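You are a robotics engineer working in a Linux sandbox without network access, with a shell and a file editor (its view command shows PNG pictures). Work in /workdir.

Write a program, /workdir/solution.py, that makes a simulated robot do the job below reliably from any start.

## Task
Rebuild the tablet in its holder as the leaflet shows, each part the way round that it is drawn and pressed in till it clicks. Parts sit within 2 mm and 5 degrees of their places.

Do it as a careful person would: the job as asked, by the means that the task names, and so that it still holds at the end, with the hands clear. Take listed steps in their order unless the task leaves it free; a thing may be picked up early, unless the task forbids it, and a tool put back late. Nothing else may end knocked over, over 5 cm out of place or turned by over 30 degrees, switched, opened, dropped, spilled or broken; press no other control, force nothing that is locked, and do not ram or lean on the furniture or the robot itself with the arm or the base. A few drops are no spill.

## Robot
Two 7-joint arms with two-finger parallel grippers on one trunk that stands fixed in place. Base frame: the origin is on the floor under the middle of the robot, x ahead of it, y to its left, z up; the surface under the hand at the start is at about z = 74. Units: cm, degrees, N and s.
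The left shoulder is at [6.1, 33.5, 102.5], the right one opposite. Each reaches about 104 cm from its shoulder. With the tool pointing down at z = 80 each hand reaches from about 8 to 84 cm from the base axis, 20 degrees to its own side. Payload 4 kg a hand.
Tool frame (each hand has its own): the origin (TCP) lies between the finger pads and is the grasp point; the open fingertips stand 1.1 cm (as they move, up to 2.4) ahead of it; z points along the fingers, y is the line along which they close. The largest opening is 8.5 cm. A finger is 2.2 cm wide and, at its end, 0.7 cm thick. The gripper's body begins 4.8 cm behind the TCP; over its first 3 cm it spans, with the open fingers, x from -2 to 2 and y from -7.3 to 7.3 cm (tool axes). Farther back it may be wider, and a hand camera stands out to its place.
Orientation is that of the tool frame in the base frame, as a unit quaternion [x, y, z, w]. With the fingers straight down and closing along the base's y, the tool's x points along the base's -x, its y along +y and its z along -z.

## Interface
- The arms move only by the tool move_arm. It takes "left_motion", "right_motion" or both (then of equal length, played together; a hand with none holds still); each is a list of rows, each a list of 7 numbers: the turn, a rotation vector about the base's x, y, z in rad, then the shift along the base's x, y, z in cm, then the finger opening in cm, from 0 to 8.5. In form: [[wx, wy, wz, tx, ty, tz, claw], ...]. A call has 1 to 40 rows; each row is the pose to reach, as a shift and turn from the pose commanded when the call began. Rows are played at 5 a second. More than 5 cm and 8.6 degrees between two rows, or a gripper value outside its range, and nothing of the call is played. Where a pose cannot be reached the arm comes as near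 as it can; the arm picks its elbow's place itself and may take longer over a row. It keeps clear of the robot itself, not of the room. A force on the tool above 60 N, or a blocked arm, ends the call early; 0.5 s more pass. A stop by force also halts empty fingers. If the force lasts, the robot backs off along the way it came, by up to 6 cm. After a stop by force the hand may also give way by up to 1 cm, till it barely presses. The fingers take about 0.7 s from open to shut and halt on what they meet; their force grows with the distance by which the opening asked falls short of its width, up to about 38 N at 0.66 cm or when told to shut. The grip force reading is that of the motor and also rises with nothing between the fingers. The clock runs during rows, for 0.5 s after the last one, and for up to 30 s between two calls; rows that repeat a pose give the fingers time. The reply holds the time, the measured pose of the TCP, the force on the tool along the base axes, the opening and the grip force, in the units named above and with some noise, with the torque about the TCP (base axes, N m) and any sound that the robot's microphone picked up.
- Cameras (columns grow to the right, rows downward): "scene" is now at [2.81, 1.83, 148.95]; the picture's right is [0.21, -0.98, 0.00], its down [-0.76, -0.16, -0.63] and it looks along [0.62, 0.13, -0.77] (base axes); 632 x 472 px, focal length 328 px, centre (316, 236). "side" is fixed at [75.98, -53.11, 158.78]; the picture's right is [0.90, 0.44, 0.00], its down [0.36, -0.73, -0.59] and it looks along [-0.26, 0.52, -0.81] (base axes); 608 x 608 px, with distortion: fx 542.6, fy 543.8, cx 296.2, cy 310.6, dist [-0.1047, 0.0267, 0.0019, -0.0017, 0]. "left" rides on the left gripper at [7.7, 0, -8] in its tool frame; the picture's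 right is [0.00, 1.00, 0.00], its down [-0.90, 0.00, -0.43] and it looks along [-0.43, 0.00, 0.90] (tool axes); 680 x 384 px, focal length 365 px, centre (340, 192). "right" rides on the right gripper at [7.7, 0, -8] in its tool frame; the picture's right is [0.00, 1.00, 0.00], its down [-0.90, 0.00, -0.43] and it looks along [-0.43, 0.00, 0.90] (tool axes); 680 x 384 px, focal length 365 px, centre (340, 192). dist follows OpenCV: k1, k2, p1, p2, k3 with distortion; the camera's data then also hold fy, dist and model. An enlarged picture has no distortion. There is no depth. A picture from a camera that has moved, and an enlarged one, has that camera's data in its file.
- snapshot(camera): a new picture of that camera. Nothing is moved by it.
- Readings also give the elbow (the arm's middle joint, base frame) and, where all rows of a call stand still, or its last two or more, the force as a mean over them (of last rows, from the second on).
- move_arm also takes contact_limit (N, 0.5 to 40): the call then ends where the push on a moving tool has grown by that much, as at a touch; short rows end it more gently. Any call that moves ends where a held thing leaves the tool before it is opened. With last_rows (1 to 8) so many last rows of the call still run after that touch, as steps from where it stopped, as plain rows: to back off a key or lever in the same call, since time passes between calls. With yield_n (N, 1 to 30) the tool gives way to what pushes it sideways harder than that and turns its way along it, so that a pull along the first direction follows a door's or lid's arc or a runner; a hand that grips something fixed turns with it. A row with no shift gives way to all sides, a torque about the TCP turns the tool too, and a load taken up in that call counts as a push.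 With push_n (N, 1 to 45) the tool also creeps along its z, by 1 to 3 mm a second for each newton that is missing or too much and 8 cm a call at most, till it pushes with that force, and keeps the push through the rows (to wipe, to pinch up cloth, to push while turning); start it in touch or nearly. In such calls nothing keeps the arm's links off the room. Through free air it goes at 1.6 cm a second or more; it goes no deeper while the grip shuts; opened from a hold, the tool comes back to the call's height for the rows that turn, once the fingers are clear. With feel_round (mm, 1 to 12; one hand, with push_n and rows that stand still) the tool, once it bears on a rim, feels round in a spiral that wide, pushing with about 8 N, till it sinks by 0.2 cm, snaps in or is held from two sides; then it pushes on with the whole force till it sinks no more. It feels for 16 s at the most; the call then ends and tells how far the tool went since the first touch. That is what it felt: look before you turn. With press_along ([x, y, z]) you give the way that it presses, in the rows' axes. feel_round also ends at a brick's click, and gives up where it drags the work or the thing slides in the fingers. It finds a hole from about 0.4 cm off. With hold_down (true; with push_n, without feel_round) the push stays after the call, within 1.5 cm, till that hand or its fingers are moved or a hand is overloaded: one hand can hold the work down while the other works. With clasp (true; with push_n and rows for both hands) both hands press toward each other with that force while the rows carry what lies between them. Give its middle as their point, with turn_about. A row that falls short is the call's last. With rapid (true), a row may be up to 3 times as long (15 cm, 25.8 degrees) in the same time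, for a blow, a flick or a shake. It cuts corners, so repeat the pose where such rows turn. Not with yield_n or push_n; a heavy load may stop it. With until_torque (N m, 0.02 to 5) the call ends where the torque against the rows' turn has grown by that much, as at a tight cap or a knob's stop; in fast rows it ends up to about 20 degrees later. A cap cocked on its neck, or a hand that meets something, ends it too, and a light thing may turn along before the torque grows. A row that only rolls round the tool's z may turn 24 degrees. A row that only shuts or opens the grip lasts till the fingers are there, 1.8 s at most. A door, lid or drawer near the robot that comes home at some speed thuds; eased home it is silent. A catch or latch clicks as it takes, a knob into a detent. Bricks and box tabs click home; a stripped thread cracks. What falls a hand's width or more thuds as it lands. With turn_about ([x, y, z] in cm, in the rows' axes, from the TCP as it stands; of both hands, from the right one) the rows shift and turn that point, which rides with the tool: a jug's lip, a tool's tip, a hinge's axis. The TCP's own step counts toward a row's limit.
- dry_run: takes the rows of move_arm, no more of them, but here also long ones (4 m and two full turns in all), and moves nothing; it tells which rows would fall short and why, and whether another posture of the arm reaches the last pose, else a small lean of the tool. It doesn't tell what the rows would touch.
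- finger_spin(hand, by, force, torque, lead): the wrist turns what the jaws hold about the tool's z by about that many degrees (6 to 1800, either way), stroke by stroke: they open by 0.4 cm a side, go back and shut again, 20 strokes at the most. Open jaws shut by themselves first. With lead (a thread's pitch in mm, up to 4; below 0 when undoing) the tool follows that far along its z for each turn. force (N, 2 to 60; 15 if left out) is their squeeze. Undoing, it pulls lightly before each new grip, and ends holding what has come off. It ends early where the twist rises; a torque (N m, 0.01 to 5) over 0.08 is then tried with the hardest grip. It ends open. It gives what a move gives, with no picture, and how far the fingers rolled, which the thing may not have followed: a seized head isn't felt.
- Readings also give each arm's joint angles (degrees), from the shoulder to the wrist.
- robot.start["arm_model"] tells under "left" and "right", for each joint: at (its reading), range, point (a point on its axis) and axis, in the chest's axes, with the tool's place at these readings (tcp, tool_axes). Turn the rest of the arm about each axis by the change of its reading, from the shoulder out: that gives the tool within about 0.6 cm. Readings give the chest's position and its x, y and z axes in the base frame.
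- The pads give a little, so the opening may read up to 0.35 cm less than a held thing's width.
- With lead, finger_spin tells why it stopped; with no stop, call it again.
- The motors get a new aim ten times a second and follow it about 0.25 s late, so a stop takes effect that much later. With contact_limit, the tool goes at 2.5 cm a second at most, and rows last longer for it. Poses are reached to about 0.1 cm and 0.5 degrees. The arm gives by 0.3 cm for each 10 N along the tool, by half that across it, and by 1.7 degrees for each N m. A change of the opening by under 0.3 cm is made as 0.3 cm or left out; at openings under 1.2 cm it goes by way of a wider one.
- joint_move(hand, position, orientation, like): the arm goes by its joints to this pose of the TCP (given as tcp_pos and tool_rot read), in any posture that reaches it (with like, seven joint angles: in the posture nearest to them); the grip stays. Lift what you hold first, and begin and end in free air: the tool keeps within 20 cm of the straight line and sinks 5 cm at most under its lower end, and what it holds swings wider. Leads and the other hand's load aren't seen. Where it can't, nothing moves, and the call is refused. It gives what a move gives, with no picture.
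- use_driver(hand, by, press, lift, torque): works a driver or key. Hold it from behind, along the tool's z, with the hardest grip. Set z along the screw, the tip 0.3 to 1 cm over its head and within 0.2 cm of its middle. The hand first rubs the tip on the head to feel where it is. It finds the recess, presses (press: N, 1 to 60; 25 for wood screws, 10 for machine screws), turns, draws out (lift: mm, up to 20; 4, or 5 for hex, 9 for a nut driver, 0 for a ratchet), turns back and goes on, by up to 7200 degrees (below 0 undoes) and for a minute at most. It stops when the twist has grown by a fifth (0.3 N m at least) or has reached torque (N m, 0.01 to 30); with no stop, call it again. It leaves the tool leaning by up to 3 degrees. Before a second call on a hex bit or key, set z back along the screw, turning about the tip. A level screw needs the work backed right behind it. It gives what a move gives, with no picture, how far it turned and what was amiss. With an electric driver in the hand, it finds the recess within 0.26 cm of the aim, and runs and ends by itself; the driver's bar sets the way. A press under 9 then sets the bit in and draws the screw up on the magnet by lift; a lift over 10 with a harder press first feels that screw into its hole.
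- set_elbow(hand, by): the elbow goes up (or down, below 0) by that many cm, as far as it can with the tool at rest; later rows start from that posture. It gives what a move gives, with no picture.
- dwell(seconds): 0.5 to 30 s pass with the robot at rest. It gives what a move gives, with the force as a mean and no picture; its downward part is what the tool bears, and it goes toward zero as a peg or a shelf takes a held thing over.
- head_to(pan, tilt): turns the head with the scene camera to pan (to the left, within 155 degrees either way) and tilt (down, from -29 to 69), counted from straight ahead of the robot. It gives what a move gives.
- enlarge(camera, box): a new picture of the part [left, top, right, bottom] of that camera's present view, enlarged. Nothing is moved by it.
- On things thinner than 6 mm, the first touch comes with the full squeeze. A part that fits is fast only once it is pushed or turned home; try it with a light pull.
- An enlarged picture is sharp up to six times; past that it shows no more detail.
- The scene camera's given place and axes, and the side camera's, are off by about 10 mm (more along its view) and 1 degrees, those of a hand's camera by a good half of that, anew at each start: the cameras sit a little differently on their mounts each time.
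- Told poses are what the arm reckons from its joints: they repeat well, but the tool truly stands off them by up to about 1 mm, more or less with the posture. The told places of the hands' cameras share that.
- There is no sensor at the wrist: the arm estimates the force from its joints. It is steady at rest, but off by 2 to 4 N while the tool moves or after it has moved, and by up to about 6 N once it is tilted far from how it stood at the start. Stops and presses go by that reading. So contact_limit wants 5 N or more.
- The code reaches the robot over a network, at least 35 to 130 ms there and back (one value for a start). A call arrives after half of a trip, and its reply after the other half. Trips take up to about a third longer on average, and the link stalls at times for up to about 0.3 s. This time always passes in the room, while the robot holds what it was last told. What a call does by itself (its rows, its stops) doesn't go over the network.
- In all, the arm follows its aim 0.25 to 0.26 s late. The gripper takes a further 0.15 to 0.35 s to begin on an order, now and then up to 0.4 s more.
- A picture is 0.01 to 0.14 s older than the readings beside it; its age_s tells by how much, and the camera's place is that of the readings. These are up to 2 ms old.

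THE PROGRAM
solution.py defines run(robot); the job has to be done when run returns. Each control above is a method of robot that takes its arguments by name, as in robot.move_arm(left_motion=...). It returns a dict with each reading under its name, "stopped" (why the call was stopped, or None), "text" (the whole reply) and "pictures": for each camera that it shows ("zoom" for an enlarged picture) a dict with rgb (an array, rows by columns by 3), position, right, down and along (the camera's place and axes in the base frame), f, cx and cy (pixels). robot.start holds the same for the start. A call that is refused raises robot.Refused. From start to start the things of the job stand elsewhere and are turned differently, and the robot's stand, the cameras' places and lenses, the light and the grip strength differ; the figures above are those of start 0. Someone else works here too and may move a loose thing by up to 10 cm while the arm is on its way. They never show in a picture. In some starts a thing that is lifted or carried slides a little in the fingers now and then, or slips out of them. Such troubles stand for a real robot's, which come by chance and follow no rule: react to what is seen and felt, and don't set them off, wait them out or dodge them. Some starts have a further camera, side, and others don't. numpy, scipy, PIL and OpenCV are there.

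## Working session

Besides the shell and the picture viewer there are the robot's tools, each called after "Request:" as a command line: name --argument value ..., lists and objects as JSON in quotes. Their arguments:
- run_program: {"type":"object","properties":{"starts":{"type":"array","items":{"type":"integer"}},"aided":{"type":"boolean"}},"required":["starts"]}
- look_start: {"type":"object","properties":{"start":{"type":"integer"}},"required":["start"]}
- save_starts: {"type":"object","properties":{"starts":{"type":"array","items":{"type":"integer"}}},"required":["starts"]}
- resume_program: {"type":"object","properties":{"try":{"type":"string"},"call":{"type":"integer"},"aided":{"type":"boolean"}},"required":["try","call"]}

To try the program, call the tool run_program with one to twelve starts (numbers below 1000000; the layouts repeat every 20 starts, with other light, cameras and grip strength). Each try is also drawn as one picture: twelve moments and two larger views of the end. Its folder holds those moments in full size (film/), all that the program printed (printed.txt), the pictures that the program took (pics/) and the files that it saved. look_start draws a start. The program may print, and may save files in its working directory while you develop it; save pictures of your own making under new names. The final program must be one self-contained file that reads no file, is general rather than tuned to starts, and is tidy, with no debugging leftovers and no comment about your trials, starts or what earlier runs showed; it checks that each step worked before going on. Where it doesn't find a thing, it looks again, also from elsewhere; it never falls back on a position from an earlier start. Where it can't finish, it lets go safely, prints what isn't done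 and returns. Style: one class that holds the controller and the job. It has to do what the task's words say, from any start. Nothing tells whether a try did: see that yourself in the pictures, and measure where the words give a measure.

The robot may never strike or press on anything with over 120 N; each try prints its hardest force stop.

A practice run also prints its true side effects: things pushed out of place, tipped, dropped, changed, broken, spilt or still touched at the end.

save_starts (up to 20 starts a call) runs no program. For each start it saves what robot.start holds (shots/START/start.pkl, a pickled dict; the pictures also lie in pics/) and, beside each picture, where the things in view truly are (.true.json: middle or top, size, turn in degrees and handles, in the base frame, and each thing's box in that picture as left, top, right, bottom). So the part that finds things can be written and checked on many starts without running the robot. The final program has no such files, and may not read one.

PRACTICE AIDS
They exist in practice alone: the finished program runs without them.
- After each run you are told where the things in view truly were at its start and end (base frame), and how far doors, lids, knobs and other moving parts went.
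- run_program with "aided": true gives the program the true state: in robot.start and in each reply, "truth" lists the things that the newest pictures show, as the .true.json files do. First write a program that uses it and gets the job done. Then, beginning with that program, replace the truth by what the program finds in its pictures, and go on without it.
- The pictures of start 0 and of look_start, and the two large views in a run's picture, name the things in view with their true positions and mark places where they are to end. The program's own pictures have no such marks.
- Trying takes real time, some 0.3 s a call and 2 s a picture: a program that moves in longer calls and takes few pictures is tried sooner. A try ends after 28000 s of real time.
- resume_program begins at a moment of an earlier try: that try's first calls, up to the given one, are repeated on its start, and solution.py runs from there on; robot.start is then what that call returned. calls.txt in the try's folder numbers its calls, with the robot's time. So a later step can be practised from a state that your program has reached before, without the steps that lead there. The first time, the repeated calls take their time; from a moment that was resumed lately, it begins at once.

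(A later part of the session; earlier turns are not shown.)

```bash
cd /workdir && cp -r src /tmp/src_v8 && mkdir -p backups && cp -r src backups/src_v8 && cat src/c_job.py
```

```text
# ---------------------------------------------------------------- the robot

DOWN = turn(y=180)
SIDEWAYS = turn(x=-90) @ turn(z=180)  # the fingers point along v and close upright
SHOULDER, WRIST = np.array([6.1, 33.5, 102.5]), 31.0
EASY_REACH, FULL_REACH = 72.0, 73.35   # from the shoulder to the wrist
HOME_JOINTS = [-30, 20, -25, 105, 12, 58, 70]
CORNER = 1.08                          # from a fingertip's middle to its corners
HOVER, CARRY = 4.5, 1.6                # heights for looking and for carrying
CAMERA_OVER, CAMERA_UNDER = 62, -52    # the steepest leans that keep a hand off the table
ATTEMPTS = 24


def tip(width):
    """How far the fingertips stand ahead of the TCP at an opening."""
    return 2.4 - 5.715 + np.sqrt(5.715 ** 2 - ((width - 1.4) / 2) ** 2)


def tips_at(lean, width, offset):
    """A leaning tool pose with the fingertips' lowest corner at the origin's height, `offset` beside it."""
    side = 1 if lean >= 0 else -1
    return shift(side * offset) @ turn(y=lean) @ DOWN @ shift(side * CORNER, 0, -tip(width))


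def lowest(tool, width):
    """The height of the fingertips' lowest point."""
    corners = [(x * CORNER, y * (width / 2 + 0.3), tip(width)) for x in (-1, 1) for y in (-1, 1)]
    return carry_points(tool, corners)[:, 2].min()


def grip_on(thing, axis, flip, lean, low, roll=0):
    """The tool's pose, in a part's frame, for gripping it across an axis, and the part's width there."""
    width, slope = 2 * thing.half["uv".index(axis)], np.tan(np.radians(max(abs(lean), 1)))
    pose = turn(z=flip + 90 * (axis == "u")) @ shift(z=low - width / 2 * np.sin(np.radians(abs(roll)))) @ turn(x=roll)
    return pose @ tips_at(lean, width, min(CORNER, 0.15 * (1 / slope - slope))), width


def cost_of(*plans):
    return sum(np.inf if plan is None else plan.cost for plan in plans)


class Setback(Exception):
    """A step went wrong; it may be tried again."""


class Rebuild:
    """The controller of both arms, and the job."""

    def __init__(self, robot):
        self.robot, self.reply = robot, robot.dwell(seconds=0.5)
        self.hands = [self.new_hand("left", 1), self.new_hand("right", -1)]
        self.poses = {}        # the tablet, and the parts that are in it
        self.loose = {thing.name: [] for thing in KINDS}  # where the other parts were seen lying
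        self.holder = None     # the tablet's pose at the start
        self.done = []         # the steps that are finished
        self.clicks = 0        # parts heard to click in, less those heard to pop out
        self.work = self.new_work()

    @staticmethod
    def new_work():
        """What is known about the step in hand."""
        return Record(last_seen=None,      # where its part was lost sight of
                      before=None,         # the table as it looked before that part was touched
                      astray=np.zeros(3),  # where the part lay when it was last found again
                      tries=0,             # how often it has been found there
                      stuck=False,         # whether drawing it into its place has failed
                      popped=False,        # whether any part has popped out
                      doubted=False)       # whether it has clicked but was then not seen in its place

    def new_hand(self, name, side):
        hand = Record(name=name, side=side, shoulder=SHOULDER * [1, side, 1], claw=8.5, eye=np.eye(4),
                      floor=76.0, parked=False, held=None)
        hand.aim, hand.plain = self.tool(hand), self.robot.snapshot(camera=name)["pictures"][name]
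        hand.mount = inverse(hand.aim) @ self.told_camera(hand.plain)
        return hand

    # ------------------------------------------------------------ moving

    def tool(self, hand):
        pose = shift(*self.reply[hand.name + "_tcp_pos"])
        pose[:3, :3] = Rotation.from_quat(self.reply[hand.name + "_tool_rot"]).as_matrix()
        return pose

    def width(self, hand):
        return self.reply[hand.name + "_grip_width"]

    def force(self, hand):
        return np.array(self.reply[hand.name + "_force"])

    def holds(self, hand):
        return self.reply[hand.name + "_grip_force"] > 4 and self.width(hand) > hand.claw + 0.1

    @staticmethod
    def posture(hand, pose):
        """A tool pose as position, swing from straight down and spin, and the spin as the wrist has it."""
        axis = np.cross([0, 0, -1], pose[:3, 2])
        swing = axis * np.degrees(np.arccos(np.clip(-pose[2, 2], -1, 1))) / max(norm(axis), 1e-9)
        arm = pose[:3, 3] - WRIST * pose[:3, 2] - hand.shoulder
        bearing = np.degrees(np.arctan2(arm[1], arm[0]))
        wrist = (hand.side * (yaw_of(turn(*-swing) @ pose @ DOWN) - bearing) + 25) % 360 - 25
        return np.r_[pose[:3, 3], swing, bearing + hand.side * wrist], wrist

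    @staticmethod
    def stretch(hand, pose):
        return norm(pose[:3, 3] - WRIST * pose[:3, 2] - hand.shoulder)

    def reaches(self, hand, pose, reach=EASY_REACH):
        return self.stretch(hand, pose) <= reach and 5 <= self.posture(hand, pose)[1] <= 305

    def listen(self, reply):
        for line in reply["text"].splitlines():
            if line.startswith("heard"):
                self.clicks += line.count("snap") - line.count("pop")
                self.work.popped |= "pop" in line
        return reply

    def play(self, hand, rows, **options):
        """Plays (pose, opening) rows. The pose last commanded is kept in hand.aim."""
        hand.parked = False
        for first in range(0, len(rows), 40):
            motion = [[*Rotation.from_matrix((pose @ inverse(hand.aim))[:3, :3]).as_rotvec().tolist(),
                       *(pose[:3, 3] - hand.aim[:3, 3]).tolist(), float(np.clip(claw, 0, 8.5))]
                      for pose, claw in rows[first:first + 40]]
            self.reply = self.listen(self.robot.move_arm(**{hand.name + "_motion": motion}, **options))
            hand.aim, hand.claw = rows[first:first + 40][-1]
            miss = to_vector(inverse(hand.aim) @ self.tool(hand))
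            astray = (norm(miss[:3]) > 1 or norm(miss[3:]) > 3) and norm(self.force(hand)) < 4
            if self.reply["stopped"] or astray or "short" in self.reply["text"]:
                hand.aim = self.tool(hand)
                raise Setback(f"the {hand.name} arm stopped: {self.reply['stopped'] or 'out of reach'}")

    def path(self, hand, start, *targets, pace=4.0, claw=None):
        """Rows that lead straight from a pose through the targets."""
        rows, here = [], self.posture(hand, start)[0]
        for target in targets:
            way = self.posture(hand, target)[0] - here
            count = int(max(norm(way[:3]) / pace, np.hypot(norm(way[3:6]), way[6]) / 7.5)) + 1
            for k in range(1, count + 1):
                at = here + way * k / count
                rows.append((from_vector(at[:6]) @ turn(z=at[6]) @ DOWN, hand.claw if claw is None else claw))
            here = here + way
        return rows

    def move(self, hand, *targets, pace=4.0, claw=None, rest=1, **options):
        rows = self.path(hand, hand.aim, *targets, pace=pace, claw=claw)
        self.play(hand, rows + rows[-1:] * rest, **options)

    def feel(self, hand, target, limit=7):
        """Moves gently to a pose or till the hand meets something. Gives whether it got there."""
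        with suppress(Setback):
            self.move(hand, target, pace=0.35, contact_limit=limit)
            return True
        return False

    def travel(self, hand, target, claw=None):
        """Takes an empty hand to a pose: up first, across, then down."""
        for other in self.hands:
            if other is not hand and other.held is None:
                self.park(other)
        if np.allclose(hand.aim, target, atol=0.003) and claw in (None, hand.claw):
            return
        safe = hand.floor + HOVER + 2
        up, down = ([shift(z=safe - pose[2, 3]) @ pose] if pose[2, 3] < safe - 1 else [] for pose in (hand.aim, target))
        rows = self.path(hand, hand.aim, *up) + self.path(hand, *(up or [hand.aim]), *down, target, claw=claw)
        self.play(hand, rows + rows[-1:])

    def lift(self, hand):
        """Raises an empty hand from what it touches, gently at first; a stop on the way does not end that."""
        start = shift(z=max(0, self.tool(hand)[2, 3] - hand.aim[2, 3])) @ hand.aim
        for _ in range(3):
            with suppress(Setback):
                rows = self.path(hand, hand.aim, shift(z=0.8) @ start, pace=0.4)
                rows += self.path(hand, shift(z=0.8) @ start, shift(z=HOVER) @ start)
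                return self.play(hand, rows + rows[-1:])

    def park(self, hand):
        """Takes a hand up and aside, into a posture with room for its wrist either way."""
        if hand.parked:
            return
        home = shift(40, 44 * hand.side, 102) @ turn(z=90 * hand.side) @ DOWN
        if hand.aim[2, 3] < 96:
            aside = shift(48, 28 * hand.side, 100) @ shift(*-hand.aim[:3, 3]) @ hand.aim
            with suppress(Setback):
                self.move(hand, shift(z=3) @ hand.aim, home if hand.aim[2, 2] < -0.8 else aside)
        self.reply = self.listen(self.robot.joint_move(
            hand=hand.name, position=home[:3, 3].tolist(), like=HOME_JOINTS,
            orientation=Rotation.from_matrix(home[:3, :3]).as_quat().tolist()))
        hand.aim, hand.parked = home, True

    def leaned(self, hand, pose, pivot, least=0):
        """The pose, tipped about a point towards the shoulder just so far that the arm reaches it."""
        away = np.r_[pivot[:2] - hand.shoulder[:2], 0]
        axis = np.cross(away, [0, 0, 1]) / norm(away)
        for angle in range(least, 62, 2):
            tipped = shift(*pivot) @ turn(*axis * angle) @ shift(*-pivot) @ pose
            if self.reaches(hand, tipped):
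                return tipped
        raise Setback("a place is out of reach")

    def nearer_hand(self, place):
        return min(self.hands, key=lambda hand: norm(place - hand.shoulder))

    # ------------------------------------------------------------ looking

    @staticmethod
    def told_camera(picture):
        pose = shift(*picture["position"])
        axes = np.array([picture["right"], picture["down"], picture["along"]]).T
        pose[:3, :3] = Rotation.from_matrix(axes).as_matrix()
        return pose

    def look(self, hand, thing=None, pose=None, margin=0.6):
        """A picture from a hand's camera, enlarged on a thing if one is given, with the fingers masked."""
        if thing is None:
            picture = self.listen(self.robot.snapshot(camera=hand.name))["pictures"][hand.name]
        else:
            plain = hand.plain
            size = np.array(plain["rgb"].shape[1::-1], float)
            whole = Record(pose=self.tool(hand) @ hand.mount @ hand.eye, f=plain["f"], centre=size / 2)
            pixels = np.clip(project(whole, carry_points(pose, corners_of(thing, margin))), 0, size)
            half = size / 2 * np.clip(max(np.ptp(pixels, axis=0) / size), 1 / 6, 1)
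            middle = np.clip((pixels.min(0) + pixels.max(0)) / 2, half, size - half)
            frame = np.r_[middle - half, middle + half].tolist()
            picture = self.listen(self.robot.enlarge(camera=hand.name, box=frame))["pictures"]["zoom"]
        tool = self.told_camera(picture) @ inverse(hand.mount)
        tool[:3, 3] = self.reply[hand.name + "_tcp_pos"]
        view = Record(rgb=np.asarray(picture["rgb"], np.float32), tool=tool, pose=tool @ hand.mount @ hand.eye,
                      f=picture["f"], centre=np.array([picture["cx"], picture["cy"]]))
        view.clear = np.pad(np.ones(np.subtract(view.rgb.shape[:2], 8), np.float32), 4)
        gap = max(self.width(hand), 0) / 2
        for side in (-1, 1):
            hide(view, tool, [(x * wide, side * y, tip(2 * gap) + 0.1 - back) for x in (-1, 1)
                              for back, wide, thick in ((0, 1.2, 0.9), (3.7, 1.3, 1.7), (7.0, 1.5, 3.0))
                              for y in (gap - 0.05, gap + thick)])
        return view

    def above(self, hand, place, distance, spin=180, lean=0):
        """A tool pose with the camera over a place."""
        camera = hand.mount @ hand.eye
        pose = (shift(*place) @ turn(z=hand.side * spin) @ DOWN
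                @ shift(*-camera[:3, 3] + distance * np.array([0.25, 0, -0.97])))
        return self.leaned(hand, pose, place, lean)

    def beside(self, hand, over):
        """A second stand for a camera, a little way from a tool pose."""
        ways = [np.r_[(over[:3, :3] @ way)[:2], 0] for way in ((-6, 0, 0), (1, -6, 0), (1, 6, 0))]
        return min((shift(*way) @ over for way in ways if norm(way) > 4),
                   key=lambda stand: abs(self.stretch(hand, stand) - 50))

    def view_from_above(self, hand, place, distance, spin=180, lean=0):
        """Brings a hand's camera over a place, and takes a picture."""
        self.travel(hand, self.above(hand, place, distance, spin, lean), claw=8.5)
        return self.look(hand)

    # ------------------------------------------------------------ the tablet and the cameras

    def find_tablet(self):
        for place in np.array([(60, 6, 76), (60, 24, 76), (60, -16, 76), (46, 4, 76)], float):
            view = self.view_from_above(self.nearer_hand(place), place, 36)
            score, pose = search([view], TABLET.shapes, place, 22)[0]
            if score > 0.4:
                self.poses[TABLET.name] = pose
                return
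        raise Setback("the tablet is not to be seen")

    def calibrate(self, hand):
        """Finds how a hand's camera really sits, from views of the empty tablet and a touch of its floor."""
        sightings, tablet = [], self.poses[TABLET.name]
        for spin, lean in ((180, 0), (250, 0), (180, 24), (100, 0), (30, 0)):
            view = self.view_from_above(hand, tablet[:3, 3], 22, spin, lean)
            guess = search([view], TABLET.shapes, tablet[:3, 3], 4)[0][1]
            pose, match = best_of(fit([view], TABLET.edges, at_height(view, guess, height), 0.5, [1, 1, 1, 1, 1, 2])
                                  for height in guess[2, 3] + np.arange(-2, 2.1, 0.5))
            if match > 0.5:
                sightings.append((view.tool @ hand.mount, inverse(view.pose) @ pose))
                tablet = self.solve_eye(hand, sightings, tablet)
        if len(sightings) < 3:
            raise Setback("the tablet's marks are not to be seen")
        touch = self.pressing_pose(hand, tablet @ shift(-3.1 * hand.side, -2.5), 0.5)
        self.travel(hand, shift(z=1) @ touch, claw=0.5)
        self.move(hand, shift(z=-0.6) @ touch, pace=0.25)
        felt = tablet[2, 3] + self.tool(hand)[2, 3] - touch[2, 3]
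        if felt - tablet[2, 3] < -0.45:
            felt = None
        self.move(hand, shift(z=HOVER) @ touch)
        self.poses[TABLET.name] = self.holder = self.solve_eye(hand, sightings, tablet, felt)
        hand.floor = self.holder[2, 3]

    @staticmethod
    def solve_eye(hand, sightings, tablet, floor=None):
< truncated lines 293-721 >
...---- pressing

    def pressing_pose(self, hand, spot, claw=0.0):
        """The pose in which a hand's fingertips touch a spot; spread ones stand side by side along u."""
        wrist = self.posture(hand, hand.aim)[1]
        poses = [(max(lean, -2 * lean) + 0.02 * abs(self.posture(hand, pose)[1] - wrist), pose)
                 for lean in range(-12, 41, 2) for spin in ((90, 270) if claw > 1 else (0, 90, 180, 270))
                 for pose in [spot @ turn(z=spin) @ tips_at(lean, claw, CORNER if lean == 0 else 0)]
                 if self.reaches(hand, shift(z=HOVER) @ pose)]
        if not poses:
            raise Setback("a place is out of reach")
        return min(poses, key=lambda entry: entry[0])[1]

    @staticmethod
    def dive(hand, depth):
        """The shift that presses straight down: the arm's give would else push outward."""
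        inward = hand.shoulder[:2] - hand.aim[:2, 3]
        return shift(*0.2 * depth * inward / norm(inward), -depth)

    def draw(self, hand, spot, way, claw, depth):
        """Sets the fingertips on what lies at a spot, presses as far as `depth` and draws that along."""
        touch = self.pressing_pose(hand, spot, claw)
        self.travel(hand, shift(z=HOVER) @ touch, claw=claw)
        if not self.feel(hand, self.dive(hand, 0.35) @ touch, 8):
            depth += 0.25
        if depth > 0.35:
            self.move(hand, self.dive(hand, depth - 0.35) @ hand.aim, pace=0.3)
        with suppress(Setback):
            self.move(hand, way @ hand.aim, pace=0.12 + 0.05 * norm(to_vector(inverse(touch) @ way @ touch)[:3]),
                      rest=2, contact_limit=14)
        self.lift(hand)

    def hover(self, hand, thing, pose, aside):
        """Takes a hand over a part or `aside` of it, and so far back that its fingers do not hide the part."""
        claw = thing.spread * (thing is COVER)
        touch = self.pressing_pose(hand, levelled(pose) @ shift(z=thing.height), claw)
        over = shift(z=HOVER + 2 * (thing is COVER)) @ touch
        corners = carry_points(inverse(over) @ pose, corners_of(thing, 0.3))
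        hidden = np.max(1.2 - 0.61 * (corners[:, 2] - 2.5) - corners[:, 0]) * (claw == 0)
        self.travel(hand, self.leaned(hand, over @ shift(-np.clip(hidden, 0, 3), aside), pose[:3, 3]), claw=claw)

    def misfit(self, hand, thing, base, seat, pose, aside=0):
        """Looks at a part near a pose. Gives where it and its place are, how it is off, and if it is face up."""
        self.hover(hand, thing, pose, aside)
        place = (self.poses[base.name] if thing is COVER else self.refresh(hand, base, thing, pose)) @ seat
        view, pose = self.sight(hand, thing, levelled(pose, place[2, 3]), 2.0 if thing is COVER else 0.7)
        error = to_vector(inverse(place) @ pose)
        return Record(pose=pose, place=place, way=-error[:2], off=norm(error[:2]),
                      turned=abs(error[5]) * (thing.span > 1), face_up=markings([view], thing, pose) > 0.3)

    def square(self, hand, thing, base, seat, pose, sure):
        """Draws a part that lies at or beside its place into that place, harder while it sticks. Gives the place."""
        depth, last = 0.35, np.inf
        for attempt in range(6):
            seen = self.misfit(hand, thing, base, seat, pose)
            if not (sure or seen.face_up):
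                raise Setback("it does not seem to lie face up")
            slack = 0.12 + 0.025 * attempt
            if seen.off < slack and seen.turned < min(2.5 + 0.3 * attempt, np.degrees(slack / norm(thing.half))):
                return seen.place
            depth, last = min(1.2, depth + 0.4 * (seen.off > max(slack, 0.7 * last))), seen.off
            u, v = thing.presses[0]
            if thing is COVER and depth > 0.35:  # this eases its leading edge, which may have sunk behind the wall
                v = -4.9 * np.sign(seen.way[1])
            pose, lying = seen.place, levelled(seen.pose)
            goal = levelled(pose, lying[2, 3]) if thing.span > 1 else shift(*(pose - lying)[:2, 3]) @ lying
            self.draw(hand, lying @ shift(u, v, thing.height), goal @ inverse(lying), thing.spread, depth)
        if thing is COVER and seen.off < 0.4:  # the tablet may have shifted under it
            return seen.place
        self.work.stuck = True
        raise Setback("it does not go into its place")

    def press(self, hand, spot):
        """Presses on a spot with shut fingertips, harder and harder and giving way to the sides, till a click."""
        touch = self.pressing_pose(hand, spot)
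        self.travel(hand, shift(z=HOVER) @ touch, claw=0)
        self.move(hand, shift(z=0.4) @ touch, pace=2, rest=2)
        rest, clicks, aim, load = self.force(hand), self.clicks, touch, np.zeros(3)
        with suppress(Setback):
            while self.clicks == clicks and load[2] < 46 and aim[2, 3] > touch[2, 3] - 3.5:
                give = load[:2] - np.clip(load[:2], -2, 2)
                aim = shift(*give / 40) @ self.dive(hand, 0.4) @ aim
                stir = [shift(x, y) @ aim for x, y in ((0.2, 0), (0, 0.2), (-0.2, 0), (0, -0.2)) if load[2] > 24]
                self.move(hand, aim, *stir, aim, pace=0.3, rest=0)
                load = self.force(hand) - rest
            self.move(hand, touch, pace=0.5, rest=0)
        self.lift(hand)

    def press_home(self, hand, thing, base, place):
        """Presses a part in; if one has popped out meanwhile, also those near it."""
        spots = [place @ shift(u + aside, v + aside, thing.height)
                 for (u, v), aside in zip(thing.presses * 3, (0, 0.15, -0.15))]
        others = [self.poses[into.name] @ seat @ shift(*other.presses[0], other.height)
                  for other, into, seat in self.done if (base is COVER) == (COVER in (other, into))]
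        others.sort(key=lambda spot: norm(spot[:3, 3] - place[:3, 3]))
        for spot in spots + others[:4] * (self.work.popped and thing is not COVER):
            if self.clicks <= len(self.done):
                self.press(hand, spot)
        if self.clicks <= len(self.done):
            if not self.work.doubted:
                raise Setback("it does not click in")
            self.clicks += 1  # the click before was its own after all

    def confirm(self, hand, thing, base, seat):
        """Checks that a part has clicked and lies in its place, from either side if need be. Gives its pose."""
        for aside in (0, 3, -3):
            with suppress(Setback):
                seen = self.misfit(hand, thing, base, seat, self.poses[base.name] @ seat, aside)
                if seen.off < (0.45 if thing is COVER else 0.25) and seen.turned < 5 and self.clicks > len(self.done):
                    return seen.pose
        self.work.doubted = self.clicks > len(self.done)
        self.clicks -= self.work.doubted
        raise Setback("it does not sit right in its place")

    # ------------------------------------------------------------ the back cover

    @staticmethod
    def hinged(cover, tilt):
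        """A pose of the cover with its near edge raised about its far edge."""
        return cover @ shift(*FAR_EDGE) @ turn(x=-tilt) @ shift(*-FAR_EDGE)

    @staticmethod
    def under_edge(grip, pitch, width, back=0.0):
        """A grip on the cover's near edge, opened about its lower pad, drawn back and pitched about that edge."""
        return (shift(*NEAR_EDGE) @ turn(x=-pitch) @ shift(*-NEAR_EDGE) @ grip
                @ shift(0, (width - THICKNESS) / 2, tip(THICKNESS) - tip(width) - back))

    def pinch_cover(self, hand, cover):
        """Slides a finger under the cover's near edge, shuts the grip and raises that edge."""
        grip = shift(*NEAR_EDGE) @ SIDEWAYS @ shift(0, THICKNESS / 2, 1.9 - tip(THICKNESS))
        ready = shift(z=-0.15) @ cover @ self.under_edge(grip, 34, 3.0)
        before = cover @ shift(y=-3.2) @ inverse(cover) @ ready
        self.travel(hand, before, claw=3.0)
        self.move(hand, ready, pace=0.8)
        self.play(hand, [(cover @ self.under_edge(grip, 34, width), width) for width in (2.8, 2.5, 2.2, 2.0, 2.0)])
        rows = []
        for share in np.linspace(0, 1, 13)[1:]:
            pitch = 34 * (1 - share)
            width = (THICKNESS + 1.9 * np.sin(np.radians(pitch))) / np.cos(np.radians(pitch))
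            claw = width - 0.4 if width > 1.6 else 0
            rows.append((self.hinged(cover, 16 * share) @ self.under_edge(grip, pitch, width), claw))
        self.play(hand, rows + rows[-1:] * 2)
        if abs(self.width(hand) - THICKNESS) > 0.25:
            raise Setback("the grip missed it")
        hand.held = inverse(grip)

    def carry_cover(self, hand, cover, seat):
        """Draws the cover back from the leaflet's side and takes it over the tablet."""
        height = cover[2, 3] + 1.5
        back = levelled(shift(y=cover[1, 3] - seat[1, 3]) @ seat @ shift(y=-1), height)
        raised = levelled(cover, height)
        stations = [raised, shift(*back[:2, 3] - cover[:2, 3] + [3, 0]) @ raised, back]
        stations += [shift(y=share * (seat[1, 3] - back[1, 3])) @ back for share in (0.25, 0.5, 0.75, 1)]
        tools = [next(tool for tilt in range(16, 80, 4) for tool in [self.hinged(station, tilt) @ inverse(hand.held)]
                      if self.stretch(hand, tool) > 34 or tilt > 70) for station in stations]
        self.move(hand, *tools, pace=2.0, rest=0)
        self.move(hand, shift(z=0.8) @ self.hinged(seat, 13) @ inverse(hand.held), pace=1.0, rest=2)

    def lay_cover(self, hand, seat):
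        """Sets the held cover's far edge on the tablet and lets its near edge slide off the finger."""
        other, expected = self.hands[0], self.tool(hand) @ hand.held
        self.view_from_above(other, expected[:3, 3], 30)
        view = self.look(other, COVER, expected, 2.0)
        pose, match = best_of(fit([view], COVER.edges, expected @ shift(y=slid), 1.0, [1, 1, 0.3, 3, 3, 3])
                              for slid in (0, 1.2))
        if match > 0.4:
            hand.held = inverse(self.tool(hand)) @ pose
        grip = inverse(hand.held)
        depth = carry_points(grip, (0, 0, tip(THICKNESS)))[1] - NEAR_EDGE[1]
        self.move(hand, shift(z=0.05) @ self.hinged(seat, 13) @ grip, pace=0.2)
        hand.held, self.work.last_seen = None, seat[:3, 3]
        rows = [(self.hinged(seat, 13) @ self.under_edge(grip, 0, width), width) for width in (1.3, 1.9, 2.5, 3, 3)]
        for share in np.linspace(0, 1, 9)[1:]:
            rows.append((self.hinged(seat, 13 - 3.5 * share) @ self.under_edge(grip, 32 * share, 3), 3))
        for share in np.linspace(0, 1, 13)[1:]:
            drawn_back = self.under_edge(grip, 32 + 8 * share, 3, share * depth)
            rows.append((self.hinged(seat, 9.5 - 6 * share) @ drawn_back, 3))
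        self.play(hand, rows)
        self.move(hand, seat @ shift(y=-1.5, z=0.2) @ inverse(seat) @ hand.aim, pace=0.3, rest=0)
        self.move(hand, shift(-2, 0, 8) @ hand.aim)

    def bring_cover(self, cover, seat):
        """Lays the cover on the tablet. Gives the hand that is nearer to it."""
        hand = self.hands[1]
        over = self.leaned(hand, cover @ shift(0, -3, 14) @ turn(z=270) @ DOWN, cover[:3, 3])
        cover = self.measure(hand, COVER, cover, over)
        if cover[2, 3] < hand.floor + STAND - 0.6:
            raise Setback("it lies too low for a finger to get under it")
        self.pinch_cover(hand, cover)
        self.carry_cover(hand, cover, seat)
        self.lay_cover(hand, seat @ shift(y=0.15))  # too far is easier to put right than too near
        return self.nearer_hand(seat[:3, 3])

    # ------------------------------------------------------------ the job

    def lay_in(self, thing, base, seat):
        """Gets a part to its place from wherever it is. Gives the hand at work, and its pose if it lay there."""
        place, fresh = self.poses[base.name] @ seat, self.work.before is None
        if fresh:
            lie, pose = thing, self.find(thing)
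            self.overview(pose[:3, 3], place[:3, 3])
        else:
            lie, pose = self.trace(thing)
        error = to_vector(inverse(place) @ pose)
        far, angle = (8, 60) if thing is BOARD else (0.6 * thing.half.min(), 20)
        near = norm(error[:2]) < far and abs(error[5]) * (thing.span > 1) < angle and self.in_tablet(pose[:3, 3])
        if lie is thing and near and (thing is COVER or not self.work.stuck):
            return self.nearer_hand(place[:3, 3]), levelled(pose, place[2, 3])
        if thing is COVER:
            return self.bring_cover(pose, place), None
        return self.bring(thing, pose, base, seat) if fresh else self.fetch(thing, lie, pose, base, seat), None

    def fit_part(self, thing, base, seat):
        """One attempt at a step, from whatever state the last one left."""
        hand = self.nearer_hand(carry_points(self.poses[base.name], seat[:3, 3]))
        if self.clicks <= len(self.done):
            hand, found = self.lay_in(thing, base, seat)
            pose = self.poses[base.name] @ seat if found is None else found
            place = self.square(hand, thing, base, shift(z=DETENT) @ seat, pose, found is not None)
            self.press_home(hand, thing, base, place)
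        self.poses[thing.name] = self.confirm(hand, thing, base, seat)

    def recover(self):
        """Puts down what is held and lifts the hands."""
        for hand in self.hands:
            if hand.held is not None and self.holds(hand):
                with suppress(Setback):
                    drop = hand.floor + TABLE - lowest(hand.aim, self.width(hand))
                    self.move(hand, shift(z=drop) @ hand.aim, pace=0.3, contact_limit=6)
            if not hand.parked:
                self.release(hand)

    def prepare(self):
        for hand in self.hands:
            self.park(hand)
        self.find_tablet()
        for hand in self.hands:
            self.calibrate(hand)
        self.survey_table()

    def persist(self, name, task, *arguments):
        """Tries a task a few times. Gives whether it worked."""
        self.work = self.new_work()
        for _ in range(ATTEMPTS):
            try:
                task(*arguments)
                return True
            except (Setback, self.robot.Refused) as trouble:
                print(f"{name}: {trouble}")
                self.recover()
        return False

    def do_step(self, step):
        return self.persist(step[0].name, self.fit_part, *step)

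    def run(self):
        if self.persist(TABLET.name, self.prepare):
            for step in STEPS:
                if not self.do_step(step):
                    break
                self.done.append(step)
        for hand in self.hands:
            with suppress(self.robot.Refused):
                self.park(hand)
        left = [step[0].name for step in STEPS[len(self.done):]]
        print("Not fitted: " + ", ".join(left) if left else "The tablet is rebuilt.")


def run(robot):
    Rebuild(robot).run()
```

```bash
cd /workdir && sed -n 290,520p src/c_job.py
```

```text
    @staticmethod
    def solve_eye(hand, sightings, tablet, floor=None):
        def misfit(values):
            eye, pose = from_vector(values[:6]), shift(*values[6:9]) @ turn(z=values[9])
            errors = [to_vector(inverse(pose) @ told @ eye @ seen) / [0.04, 0.04, 0.05, 0.2, 0.2, 0.07]
                      for told, seen in sightings]
            return np.r_[np.ravel(errors), values[:6], 0 if floor is None else (values[8] - floor) / 0.01]

        values = least_squares(misfit, np.r_[to_vector(hand.eye), tablet[:3, 3], yaw_of(tablet)], loss="soft_l1").x
        hand.eye = from_vector(values[:6])
        return shift(*values[6:9]) @ turn(z=values[9])

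    def refresh(self, hand, base, thing=None, pose=None):
        """Notes where a base is, as this hand sees it in its present posture, past a part at a pose."""
        edges, known = base.edges, self.poses[base.name]
        if base is BOARD:  # the shields hide too much of it
            inside = inverse(self.poses[TABLET.name]) @ known
            self.poses[base.name] = self.refresh(hand, TABLET, thing, pose) @ inside
            return self.poses[base.name]
        for other, into, seat in self.done:
            if into is base:
                edges = edges[outside(other.shapes[0], edges[:, :2] - seat[:2, 3]) > 0.1]
        view = self.look(hand, base, known)
        if thing is not None:
            hide(view, pose, corners_of(thing, 0.15))
        known = levelled(known, hand.floor + (STEPS[-3][2][2, 3] if base is COVER else 0))
        seen, match = best_of(fit([view], edges, known, reach, [0.3, 0.3, 0.04, 0, 0, 0.3]) for reach in (0.25, 0.8))
        if match > 0.5:
            self.poses[base.name] = seen
        return self.poses[base.name]

    # ------------------------------------------------------------ finding parts

    def missing(self, thing):
        needed = sum(step[0] is thing for step in STEPS[len(self.done):])
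        return needed - len(self.loose[thing.name])

    def as_drawn(self, thing, pose):
        """Of the poses in which a part looks the same, the first from the way it is drawn."""
        turned, slack = yaw_of(pose) - yaw_of(self.poses[TABLET.name]), min(thing.span, 90) / 2
        return pose @ turn(z=(turned + slack) % thing.span - slack - turned)

    def in_tablet(self, place, margin=0.0):
        return covers(TABLET, self.poses[TABLET.name], place, margin)

    def loose_near(self, place, margin):
        """The loose parts that are known to lie within a margin of a place, with their poses."""
        return [(thing, pose) for thing in KINDS for pose in self.loose[thing.name]
                if covers(thing, pose, place, margin)]

    def occupied(self, place):
        return self.in_tablet(place, 0.5) or bool(self.loose_near(place, 0.1))

    def shows_other(self, view, place):
        """Whether another loose part, perhaps shifted a little, is what a picture shows at a place."""
        for other, known in self.loose_near(place, 2):
            guess = search([view], other.shapes, known[:3, 3], 2, other.span)[0][1]
            pose, match = fit([view], other.edges, guess, 0.4, [1, 1, 0, 0, 0, 5])
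            if match > 0.75 and covers(other, pose, place, 0.1):
                return True
        return False

    def survey(self, place, things):
        """Looks round a place for things, and notes where they lie."""
        hand = self.nearer_hand(np.r_[place[:2], 76])
        place = np.r_[place[:2], hand.floor + (STAND if things == [COVER] else PEDESTAL)]
        wide = self.view_from_above(hand, place, 36 if things[0].half.max() > 3 else 32)
        for thing in things:
            for score, guess in search([wide], thing.shapes, place, 18, thing.span)[:4]:
                if score < 0.15 or not self.missing(thing):
                    break
                if self.occupied(guess[:3, 3]):
                    continue
                view = self.look(hand, thing, guess, 1.0)
                fits = [fit([view], thing.edges, at_height(view, guess, height), 0.8, [1, 1, 0.1, 0, 0, 8])
                        for height in (place[2], hand.floor + (MAT + TABLE) / 2 - thing.foot)]
                pose, match = max(fits, key=lambda entry: entry[1] + 0.12 * (entry is fits[0]))
                if match > thing.likeness:
                    self.loose[thing.name].append(self.as_drawn(thing, pose))

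    def survey_table(self):
        tablet = self.poses[TABLET.name]
        things = [thing for thing in KINDS if thing is not COVER]
        for place, large in (((27, -1, 0), False), ((-27, 2, 0), True)):
            self.survey(carry_points(tablet, place), [t for t in things if (t.half.max() > 3) == large])

    def find(self, thing):
        """Where a part of this kind lies face up; looks for it if that is not known."""
        side = -1 if thing.half.max() > 3 else 1
        places = [(28, 20), (34, 10), (28, 30)] if thing is COVER else []
        places += [(side * u, v) for u, v in ((27, -1), (34, 7), (34, -10), (18, -12), (18, 4), (0, -4), (0, -18),
                                              (46, -4), (-22, -4))]
        for u, v in places:
            if self.loose[thing.name]:
                break
            self.survey(carry_points(self.poses[TABLET.name], (u, v, 0)), [thing])
        if not self.loose[thing.name]:
            raise Setback("it is not to be seen")
        self.work.last_seen = self.loose[thing.name][-1][:3, 3]
        return self.loose[thing.name].pop()

    def overview(self, start, end):
        """Takes a picture of the way from one place to another, to tell later what has changed there."""
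        hand = self.nearer_hand(start)
        middle = np.r_[(start + end)[:2] / 2 - (3, 0), hand.floor]
        self.park(hand)  # coming from there, the arm casts the same shadow each time
        self.work.before = Record(hand=hand, middle=middle, start=start, view=self.view_from_above(hand, middle, 42))

    def trace(self, thing):
        """Finds a part that has gone astray by what has changed on the table. Gives how it lies, and its pose."""
        work, before = self.work, self.work.before
        self.park(before.hand)
        view = self.view_from_above(before.hand, before.middle, 42)
        patches = changes(before.view, view, before.middle[2] - 0.5)
        for patch in patches:
            patch.share = patch.area / np.prod(2 * thing.half)
            patch.vacated = norm((patch.place - before.start)[:2]) < 1
            patch.place = at_height(view, shift(*patch.place), self.ground(patch.place))[:3, 3]
            patch.doubt = (norm(patch.place - work.last_seen) + 20 * (patch.vacated or patch.share > 5)
                           + 40 * max(0, 0.5 - patch.share))
        patches = sorted((patch for patch in patches if patch.share > 0.04), key=lambda patch: patch.doubt)
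        spots = [(patch.doubt, patch.place, max(0.9, patch.radius - thing.half.max())) for patch in patches[:3]]
        spots.append((20, np.r_[work.last_seen[:2], self.ground(work.last_seen)], 3.0))
        for _, place, radius in sorted(spots, key=lambda spot: spot[0]):
            found = self.recognise(thing, place, radius + 0.4 * norm(thing.half), view)
            if found is not None:
                work.last_seen = found[1][:3, 3]
                return found
        self.survey(work.last_seen, [thing])
        for patch in patches[:1]:
            if self.missing(thing) and patch.share > 0.15 and not patch.vacated and self.count_try(patch.place) < 5:
                self.drag(shift(*patch.place), np.full(2, thing.half.min()), work.tries)
                raise Setback("it lies so that it cannot be made out")
        return thing, self.find(thing)

    def ground(self, place):
        """About the height at which a part would lie at a place."""
        return (0.2 if self.in_tablet(place) else TABLE + 0.4) + self.holder[2, 3]

    def recognise(self, thing, place, radius, overview):
        """Looks round a place for a part that may lie any way up. Gives how it lies and its pose, or None."""
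        hand, views, found = self.nearer_hand(place), [], [(1.15, None)]
        over = self.above(hand, place, 26, lean=12)
        for stand in (over, self.beside(hand, over)):
            self.travel(hand, stand, claw=8.5)
            views.append(self.look(hand, thing, shift(*place), radius + 0.5 * norm(thing.half)))
        heights = hand.floor + np.arange(TABLE - 0.15, 2 if thing is COVER or self.in_tablet(place, 2) else 0, 0.4)
        for lie, score, guess in candidates(views[0], thing, place, radius):
            pose, match = locate(views, lie, guess, heights)
            face = carry_points(pose, floor_grid(lie.half, 8) + [0, 0, lie.height])
            middle, new = face.mean((0, 1)), sample(overview.changed, project(overview, face)).mean() > 0.3
            by_stand = norm((middle - self.work.before.start)[:2])
            marks = markings(views, thing, pose) if lie is thing else 0
            if lie is thing:
                shows = score > 0.4 and marks > 0.45
            else:
                clear_back = lie.height == thing.height and new and score > 0.6 and match > 1
                empty_stand = abs(middle[2] - hand.floor - PEDESTAL) < 0.3 and (by_stand < 0.8 or not new)
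                shows = (clear_back or stands_out(views[0], lie, pose)) and not empty_stand
            ground = hand.floor + (0 if self.in_tablet(middle, -0.4) else MAT if by_stand < 2.2 else TABLE)
            possible = (shows and match > 0.68 and ground - 0.4 < pose[2, 3] + lie.foot < heights[-1] + 0.25
                        and (new or not self.occupied(middle)) and not self.shows_other(views[0], middle))
            LOGREC(thing, lie, score, match, new, possible, pose)
            if possible:
                merit = score + match + 0.4 * marks - 0.1 * (tilt_of(guess) > 1)
                found.append((merit, (lie, self.as_drawn(lie, pose))))
        return max(found, key=lambda entry: entry[0])[1]

    def sight(self, hand, thing, pose, margin=1.0, depth=0.0):
        """Looks at a part that should lie near a pose, within `depth` of its height. Gives the picture and its pose."""
        view = self.look(hand, thing, pose, margin)
        spread = [1, 1, 0.15, 0.7, 0.4, 3] if thing is COVER else [1, 1, depth, 0, 0, 10]
        fits = [fit_upright(view, thing, pose, 0.8 * margin, spread)]
        if fits[0][1] < thing.likeness:
            radius = margin + 1 + 0.3 * thing.half.max()
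            view = self.look(hand, thing, pose, radius + 0.5)
            for _, guess in search([view], thing.shapes, pose[:3, 3], radius, thing.span)[:3]:
                turned = (yaw_of(guess) - yaw_of(pose) + thing.span / 2) % thing.span - thing.span / 2
                if abs(turned) < 50:
                    guess = levelled(shift(*guess[:3, 3]) @ turn(z=yaw_of(pose) + turned))
                    fits.append(fit_upright(view, thing, guess, 0.4, spread))
                    break
        pose, match = best_of(fits)
        if match < 0.75 * thing.likeness:
            raise Setback("it does not lie where it should")
        return view, pose

    def measure(self, hand, thing, pose, over):
        """A lying part's exact pose, from two pictures; the hand ends `over` it."""
        views, rays = [], []
        for stand in (self.beside(hand, over), over):
            self.travel(hand, stand)
            view, pose = self.sight(hand, thing, pose, depth=0.3)
            views.append(view)
            rays.append((pose[:3, 3] - view.pose[:3, 3], view.pose[:3, 3]))
        (first, start), (second, end) = rays
        pose[:3, 3] = end + np.linalg.lstsq(np.c_[second, -first], start - end, rcond=None)[0][0] * second
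        pose, match = fit(views, thing.edges, pose, 0.15, [0.3, 0.3, 0.3, 0, 0, 2])
        if match < 0.6 or not TABLE - 0.3 < pose[2, 3] + thing.foot - hand.floor < 2:
            raise Setback("it does not lie flat where it was seen")
        for height in hand.floor + np.array([PEDESTAL, MAT, TABLE]):
            if abs(pose[2, 3] - height) < 0.15:
                pose = at_height(views[-1], pose, (pose[2, 3] + height) / 2)
        return pose

    def free_spot(self, hand):
        """A bare spot of the table before the tablet that both hands reach."""
        spots = [self.poses[TABLET.name] @ shift(u, v, TABLE) for u in (-4, 0, 4) for v in (-12, -16)]
        view, costs = self.view_from_above(hand, spots[2][:3, 3], 28), []
        for spot in spots:
            colours = sample(softened(view, spot[:3, 3], 0.2), project(view, carry_points(spot, floor_grid((3, 3), 3))))
            far = max(self.stretch(each, shift(z=HOVER + 2.5) @ spot @ DOWN) for each in self.hands)
            costs.append(abs(colours - np.median(colours, axis=(0, 1))).max() + 10 * max(0, abs(far - 66) - 4))
        return spots[np.argmin(costs)]

    # ------------------------------------------------------------ handling parts

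    def plan(self, thing, pose, goal, steepest, axes, aside=np.eye(4)):
        """The hand and grip that take a part from its pose to the goal with the least lean, or None."""
        plans = []
        low = thing.low if abs(pose[2, 3] - self.holder[2, 3] - PEDESTAL) < 0.4 else min(-0.06, thing.low + 0.2)
        for hand, axis, flip, lean, roll in itertools.product(
                self.hands, axes, (0, 180), range(-steepest, steepest + 1, 2), (0, -3, 3, -6, 6)):
            grip, width = grip_on(thing, axis, flip, lean, low - 0.003 * abs(lean), roll)
            ends = [shift(z=HOVER) @ end @ aside @ grip for end in (pose, goal)]
            stretch = max(self.stretch(hand, end) for end in ends)
            if stretch <= FULL_REACH and all(self.reaches(hand, end, FULL_REACH) for end in ends):
                wrists = [self.posture(hand, end)[1] for end in ends]
                cost = (max(lean, -2 * lean) + 8 * abs(roll) + 2 * hand.parked + 8 * max(0, stretch - EASY_REACH)
                        + 0.02 * abs(wrists[0] - wrists[1]) + 0.01 * abs(wrists[0] - 180)
```

```bash
cd /workdir && sed -n 520,725p src/c_job.py
```

```text
                        + 0.02 * abs(wrists[0] - wrists[1]) + 0.01 * abs(wrists[0] - 180)
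                        + 0.03 * max(0, 30 - min(wrists), max(wrists) - 270))
                plans.append(Record(cost=cost, hand=hand, grip=aside @ grip, width=width))
        return min(plans, key=lambda plan: plan.cost, default=None)

    def approach(self, pose, plan):
        """Takes the open hand to where it will come at a part from."""
        if plan is None:
            raise Setback("it is out of reach")
        over = shift(z=HOVER) @ pose @ plan.grip
        if over[2, 2] > -0.7:
            over = shift(z=2.5) @ pose @ plan.grip @ shift(z=-HOVER)
        self.travel(plan.hand, over, claw=min(8.5, plan.width + 0.8))
        return over

    def grasp(self, thing, pose, plan, slack):
        """Feels down beside a part whose size is known to within `slack`, grips it and lifts it, and it alone."""
        hand, target = plan.hand, pose @ plan.grip
        self.feel(hand, target, 9)
        short, opening = self.tool(hand)[2, 3] - target[2, 3], hand.claw
        if short > thing.height + slack - 0.37:
            raise Setback("there is no room for the fingers")
        for height in max(0, short - 0.15), short + 0.27:  # the second is clear of the pockets' rims
            self.move(hand, shift(z=height) @ target, claw=plan.width - slack - 0.05, rest=3)
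            if not self.holds(hand) or abs(self.width(hand) - plan.width) > slack:
                break
            before = self.look(hand)
            hand.held = inverse(before.tool) @ pose
            self.move(hand, shift(z=short + 0.9) @ target, pace=0.45)
            if not comes_along(before, self.look(hand), thing, pose):
                return
            self.move(hand, shift(z=height) @ target, pace=0.3)
            self.move(hand, hand.aim, claw=opening, rest=3)
            hand.held = None
        raise Setback("the grip missed it")

    def pick(self, thing, pose, plan):
        """Measures a lying part, grips it, lifts it and notes how it sits in the fingers."""
        over, hand = self.approach(pose, plan), plan.hand
        pose = self.measure(hand, thing, pose, over)
        lifted = shift(z=max(1.2, hand.floor + CARRY - pose[2, 3])) @ pose @ plan.grip
        self.move(hand, lifted, rest=0)
        self.grasp(thing, pose, plan, 0.25)
        hand.held = hand.held @ turn(z=-yaw_of(plan.grip @ hand.held))
        if not self.look_at_held(hand, thing):
            raise Setback("the grip missed it")
        self.move(hand, lifted, pace=0.7, rest=0)

    def look_at_held(self, hand, thing):
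        """Checks that a part is still held, and notes how. Gives whether it could be seen."""
        if not self.holds(hand):
            raise Setback("it slipped out of the fingers")
        view = self.look(hand, thing, self.tool(hand) @ hand.held)
        pose, match = best_of(fit_upright(view, thing, view.tool @ hand.held, reach, [0.2, 0.2, 0, 0, 0, 0.1])
                              for reach in (0.4, 1.0))
        if match > 0.5:
            hand.held = inverse(view.tool) @ pose
        return match > 0.5

    def set_down(self, hand, thing, goal, base=None):
        """Carries a held part over the goal, lowers it and lets go. With a base the goal is a place in that."""
        place = goal if base is None else self.poses[base.name] @ goal
        height = max(hand.floor, place[2, 3]) + CARRY
        self.move(hand, *[levelled(end, height) @ inverse(hand.held) for end in (hand.aim @ hand.held, place)],
                  pace=3.0, rest=2)
        self.look_at_held(hand, thing)
        ground = place[2, 3] + 0.03
        if base is not None:
            place = self.refresh(hand, base, thing, self.tool(hand) @ hand.held) @ goal
            ground = self.poses[base.name][2, 3] + thing.clear
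        target = place @ inverse(hand.held)
        target = shift(z=max(0, ground - lowest(target, self.width(hand)))) @ target
        self.move(hand, shift(z=0.5) @ target, pace=0.5, contact_limit=10)
        self.move(hand, target, pace=0.15)
        self.release(hand)
        return place

    def release(self, hand, opening=0.3):
        """Opens the fingers a little and lifts them."""
        if hand.held is not None:
            self.work.last_seen, hand.held = (hand.aim @ hand.held)[:3, 3], None
        with suppress(Setback):
            self.move(hand, hand.aim, claw=min(8.5, self.width(hand) + opening), rest=3)
        self.lift(hand)

    def bring(self, thing, pose, base, seat):
        """Lays a part in its place, by way of the table if no one grip suits both ends. Gives the hand."""
        goal, axes = shift(z=DETENT) @ seat, thing.across
        place = self.poses[base.name] @ goal
        plan = self.plan(thing, pose, place, 16, axes)
        if cost_of(plan) > (99 if thing is BOARD else 20):
            spot = self.free_spot(self.nearer_hand(pose[:3, 3]))
            relays = [(self.plan(thing, pose, rest, 30, axes), self.plan(thing, rest, place, 30, axes), rest)
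                      for rest in (spot @ turn(z=yaw) for yaw in (0, 70, -70))]
            first, second, rest = min(relays, key=lambda relay: cost_of(*relay[:2]))
            if cost_of(first, second) + 10 < cost_of(plan):
                self.pick(thing, pose, first)
                pose, plan = self.set_down(first.hand, thing, rest), second
        self.pick(thing, pose, plan)
        self.set_down(plan.hand, thing, goal, base)
        return plan.hand

    # ------------------------------------------------------------ parts that have gone astray

    def count_try(self, place):
        """How often the part has been found at this place before."""
        work = self.work
        work.tries = work.tries + 1 if norm((place - work.astray)[:2]) < 0.8 else 0
        work.astray = place
        return work.tries

    def drag(self, top, half, choice):
        """Moves a part towards open ground: drawn by its top or swept along, the best way or one that is next best."""
        tablet, place = self.poses[TABLET.name], top[:3, 3]
        u, v, _ = carry_points(inverse(tablet), place)
        homeward = tablet[:2, :2] @ ((3.1 * np.sign(u) - u, -1.5 - v) if self.in_tablet(place) else (-u, -14 - v))
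        lure = 0.04 * homeward / norm(homeward) + 0.5 * top[:2, 2]

        def cost(way):
            stations = [shift(*far * way) @ levelled(top) for far in (1.3, 2.6)]
            return np.mean([clutter(self.work.before.view, station, half + 0.5) for station in stations]) - lure @ way

        way = sorted((turn(z=angle)[:2, 0] for angle in range(0, 360, 45)), key=cost)[2 * choice % 7]
        hand, spot = self.nearer_hand(place), shift(*place) @ turn(z=yaw_of(tablet))
        flat = tilt_of(self.pressing_pose(hand, spot) @ DOWN) < 1  # flat fingertips may overhang the part
        ahead, sink = 0.7 if flat else min(0.6, 0.7 * half.min()), 0
        if choice % 2 and not self.in_tablet(place) and half.max() < 3:
            ahead, sink = -half.max() - 1.3, 0.3
        self.draw(hand, shift(*ahead * way, -sink) @ spot, shift(*(2.6 - min(0, ahead)) * way), 0, 0.5)

    def grips_by_room(self, lie, lying):
        """The ways to grip a part, as axis and shift from its middle; those with most room for the fingers first."""
        (block, pose), grips = block_round(lie, lying), []
        for (axis, across), side in itertools.product(zip("uv", np.eye(2)), (0, -1, 1)):
            along = across[::-1]
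            aside = shift(*side * along * max(0.75, 0.6 * block.half @ along))
            fingers = [pose @ aside @ shift(*way * across * (block.half + 0.65)) for way in (-1, 1)]
            cost = max(clutter(self.work.before.view, finger, 0.55 * across + 1.1 * along) for finger in fingers)
            cost += max(0, abs(across @ pose[:2, :2].T @ lying[:2, 2]) - 0.35)  # what it leans on is in the way
            if block.half @ across < 3.9:
                grips.append((cost + 0.03 * abs(side) + 0.03 * (axis not in lie.across), axis, aside))
        return [grip[1:] for grip in sorted(grips, key=lambda grip: grip[0])]

    def clear_away(self, block, pose, axis, aside, rests):
        """Takes whatever fills a block to one of some poses on open ground. Gives that pose."""
        plan, rest = min(((self.plan(block, pose, rest, 30, axis, aside), rest) for rest in rests),
                         key=lambda entry: cost_of(entry[0]))
        over, hand = self.approach(pose, plan), plan.hand
        self.grasp(block, pose, plan, 0.55)
        self.move(hand, shift(z=-2) @ over, pace=0.5)
        return self.set_down(hand, block, rest)

    def turning_spot(self, spot, across):
        """The hand that can lean far over at a spot, its heading there, and how a part has to lie for it."""
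        hand = max(self.hands, key=lambda each: norm(spot[:3, 3] - each.shoulder))
        for angle in (25, 15, 5, -5):
            heading = shift(*spot[:3, 3]) @ turn(z=-angle * hand.side)
            if self.stretch(hand, heading @ turn(z=180) @ tips_at(CAMERA_OVER, 2, 0)) > 38:
                break
        return hand, heading, heading @ turn(z=-90 * (across == "u"))

    def turn_over(self, hand, thing, lie, pose, heading):
        """Grips a part that stands on an edge or lies face down, leans the hand far over and lets it topple."""
        across = lie.across[0]
        first, last = (0, CAMERA_OVER) if lie.height > thing.height else (CAMERA_OVER, CAMERA_UNDER)
        grip, width = grip_on(lie, across, 180, first, -0.08)
        to_end = max(0, lie.half["vu".index(across)] - 0.9) * grip[:2, 2]
        self.pick(lie, pose, Record(hand=hand, grip=shift(*-to_end) @ grip, width=width))
        target = heading @ turn(z=180 * (last > 0)) @ tips_at(last, self.width(hand), 0)
        foot = carry_points(target @ hand.held, corners_of(lie, 0))[:, 2].min()
        target = shift(z=0.1 + max(0, heading[2, 3] - foot)) @ target
        height = max(hand.floor + 5, target[2, 3] + 3)
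        self.move(hand, *[shift(z=height - end[2, 3]) @ end for end in (hand.aim, target)], pace=3.0)
        self.feel(hand, target)
        self.release(hand, 1.2)

    def fetch(self, thing, lie, pose, base, seat):
        """Lays a part that has gone astray in its place; tries another way each time. Gives the hand."""
        rounds, tries = divmod(self.count_try(pose[:3, 3]), 3)
        block, upright = block_round(lie, pose)
        grips = self.grips_by_room(lie, pose)
        if tries == 2 or not grips:
            self.drag(pose @ shift(z=lie.height), block.half, rounds)
            raise Setback("it had to be drawn clear")
        axis, aside = grips[(2 * rounds + tries) % len(grips)]
        if lie is not thing:
            hand, heading, rest = self.turning_spot(self.free_spot(self.nearer_hand(pose[:3, 3])), lie.across[0])
            self.clear_away(block, upright, axis, aside, [rest, rest @ turn(z=180)])
            self.turn_over(hand, thing, lie, rest, heading)
            self.work.tries = -1
            raise Setback("it had to be turned over")
        self.work.stuck = False
        if tilt_of(pose) > 6 or aside[:2, 3].any() or axis not in thing.across:
            if thing is BOARD:  # it is too thin to be taken up again from the table
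                place = self.poses[base.name] @ seat
                self.clear_away(block, upright, axis, aside, [place @ shift(z=0.4), place @ shift(0, -5, 0.3)])
                raise Setback("it had to be laid on the tablet")
            spot = self.free_spot(self.nearer_hand(pose[:3, 3]))
            pose = self.clear_away(block, upright, axis, aside, [spot @ turn(z=yaw) for yaw in (0, 70, -70)])
        return self.bring(thing, levelled(pose), base, seat)

    # ------------------------------------------------------------ pressing

    def pressing_pose(self, hand, spot, claw=0.0):
        """The pose in which a hand's fingertips touch a spot; spread ones stand side by side along u."""
        wrist = self.posture(hand, hand.aim)[1]
```

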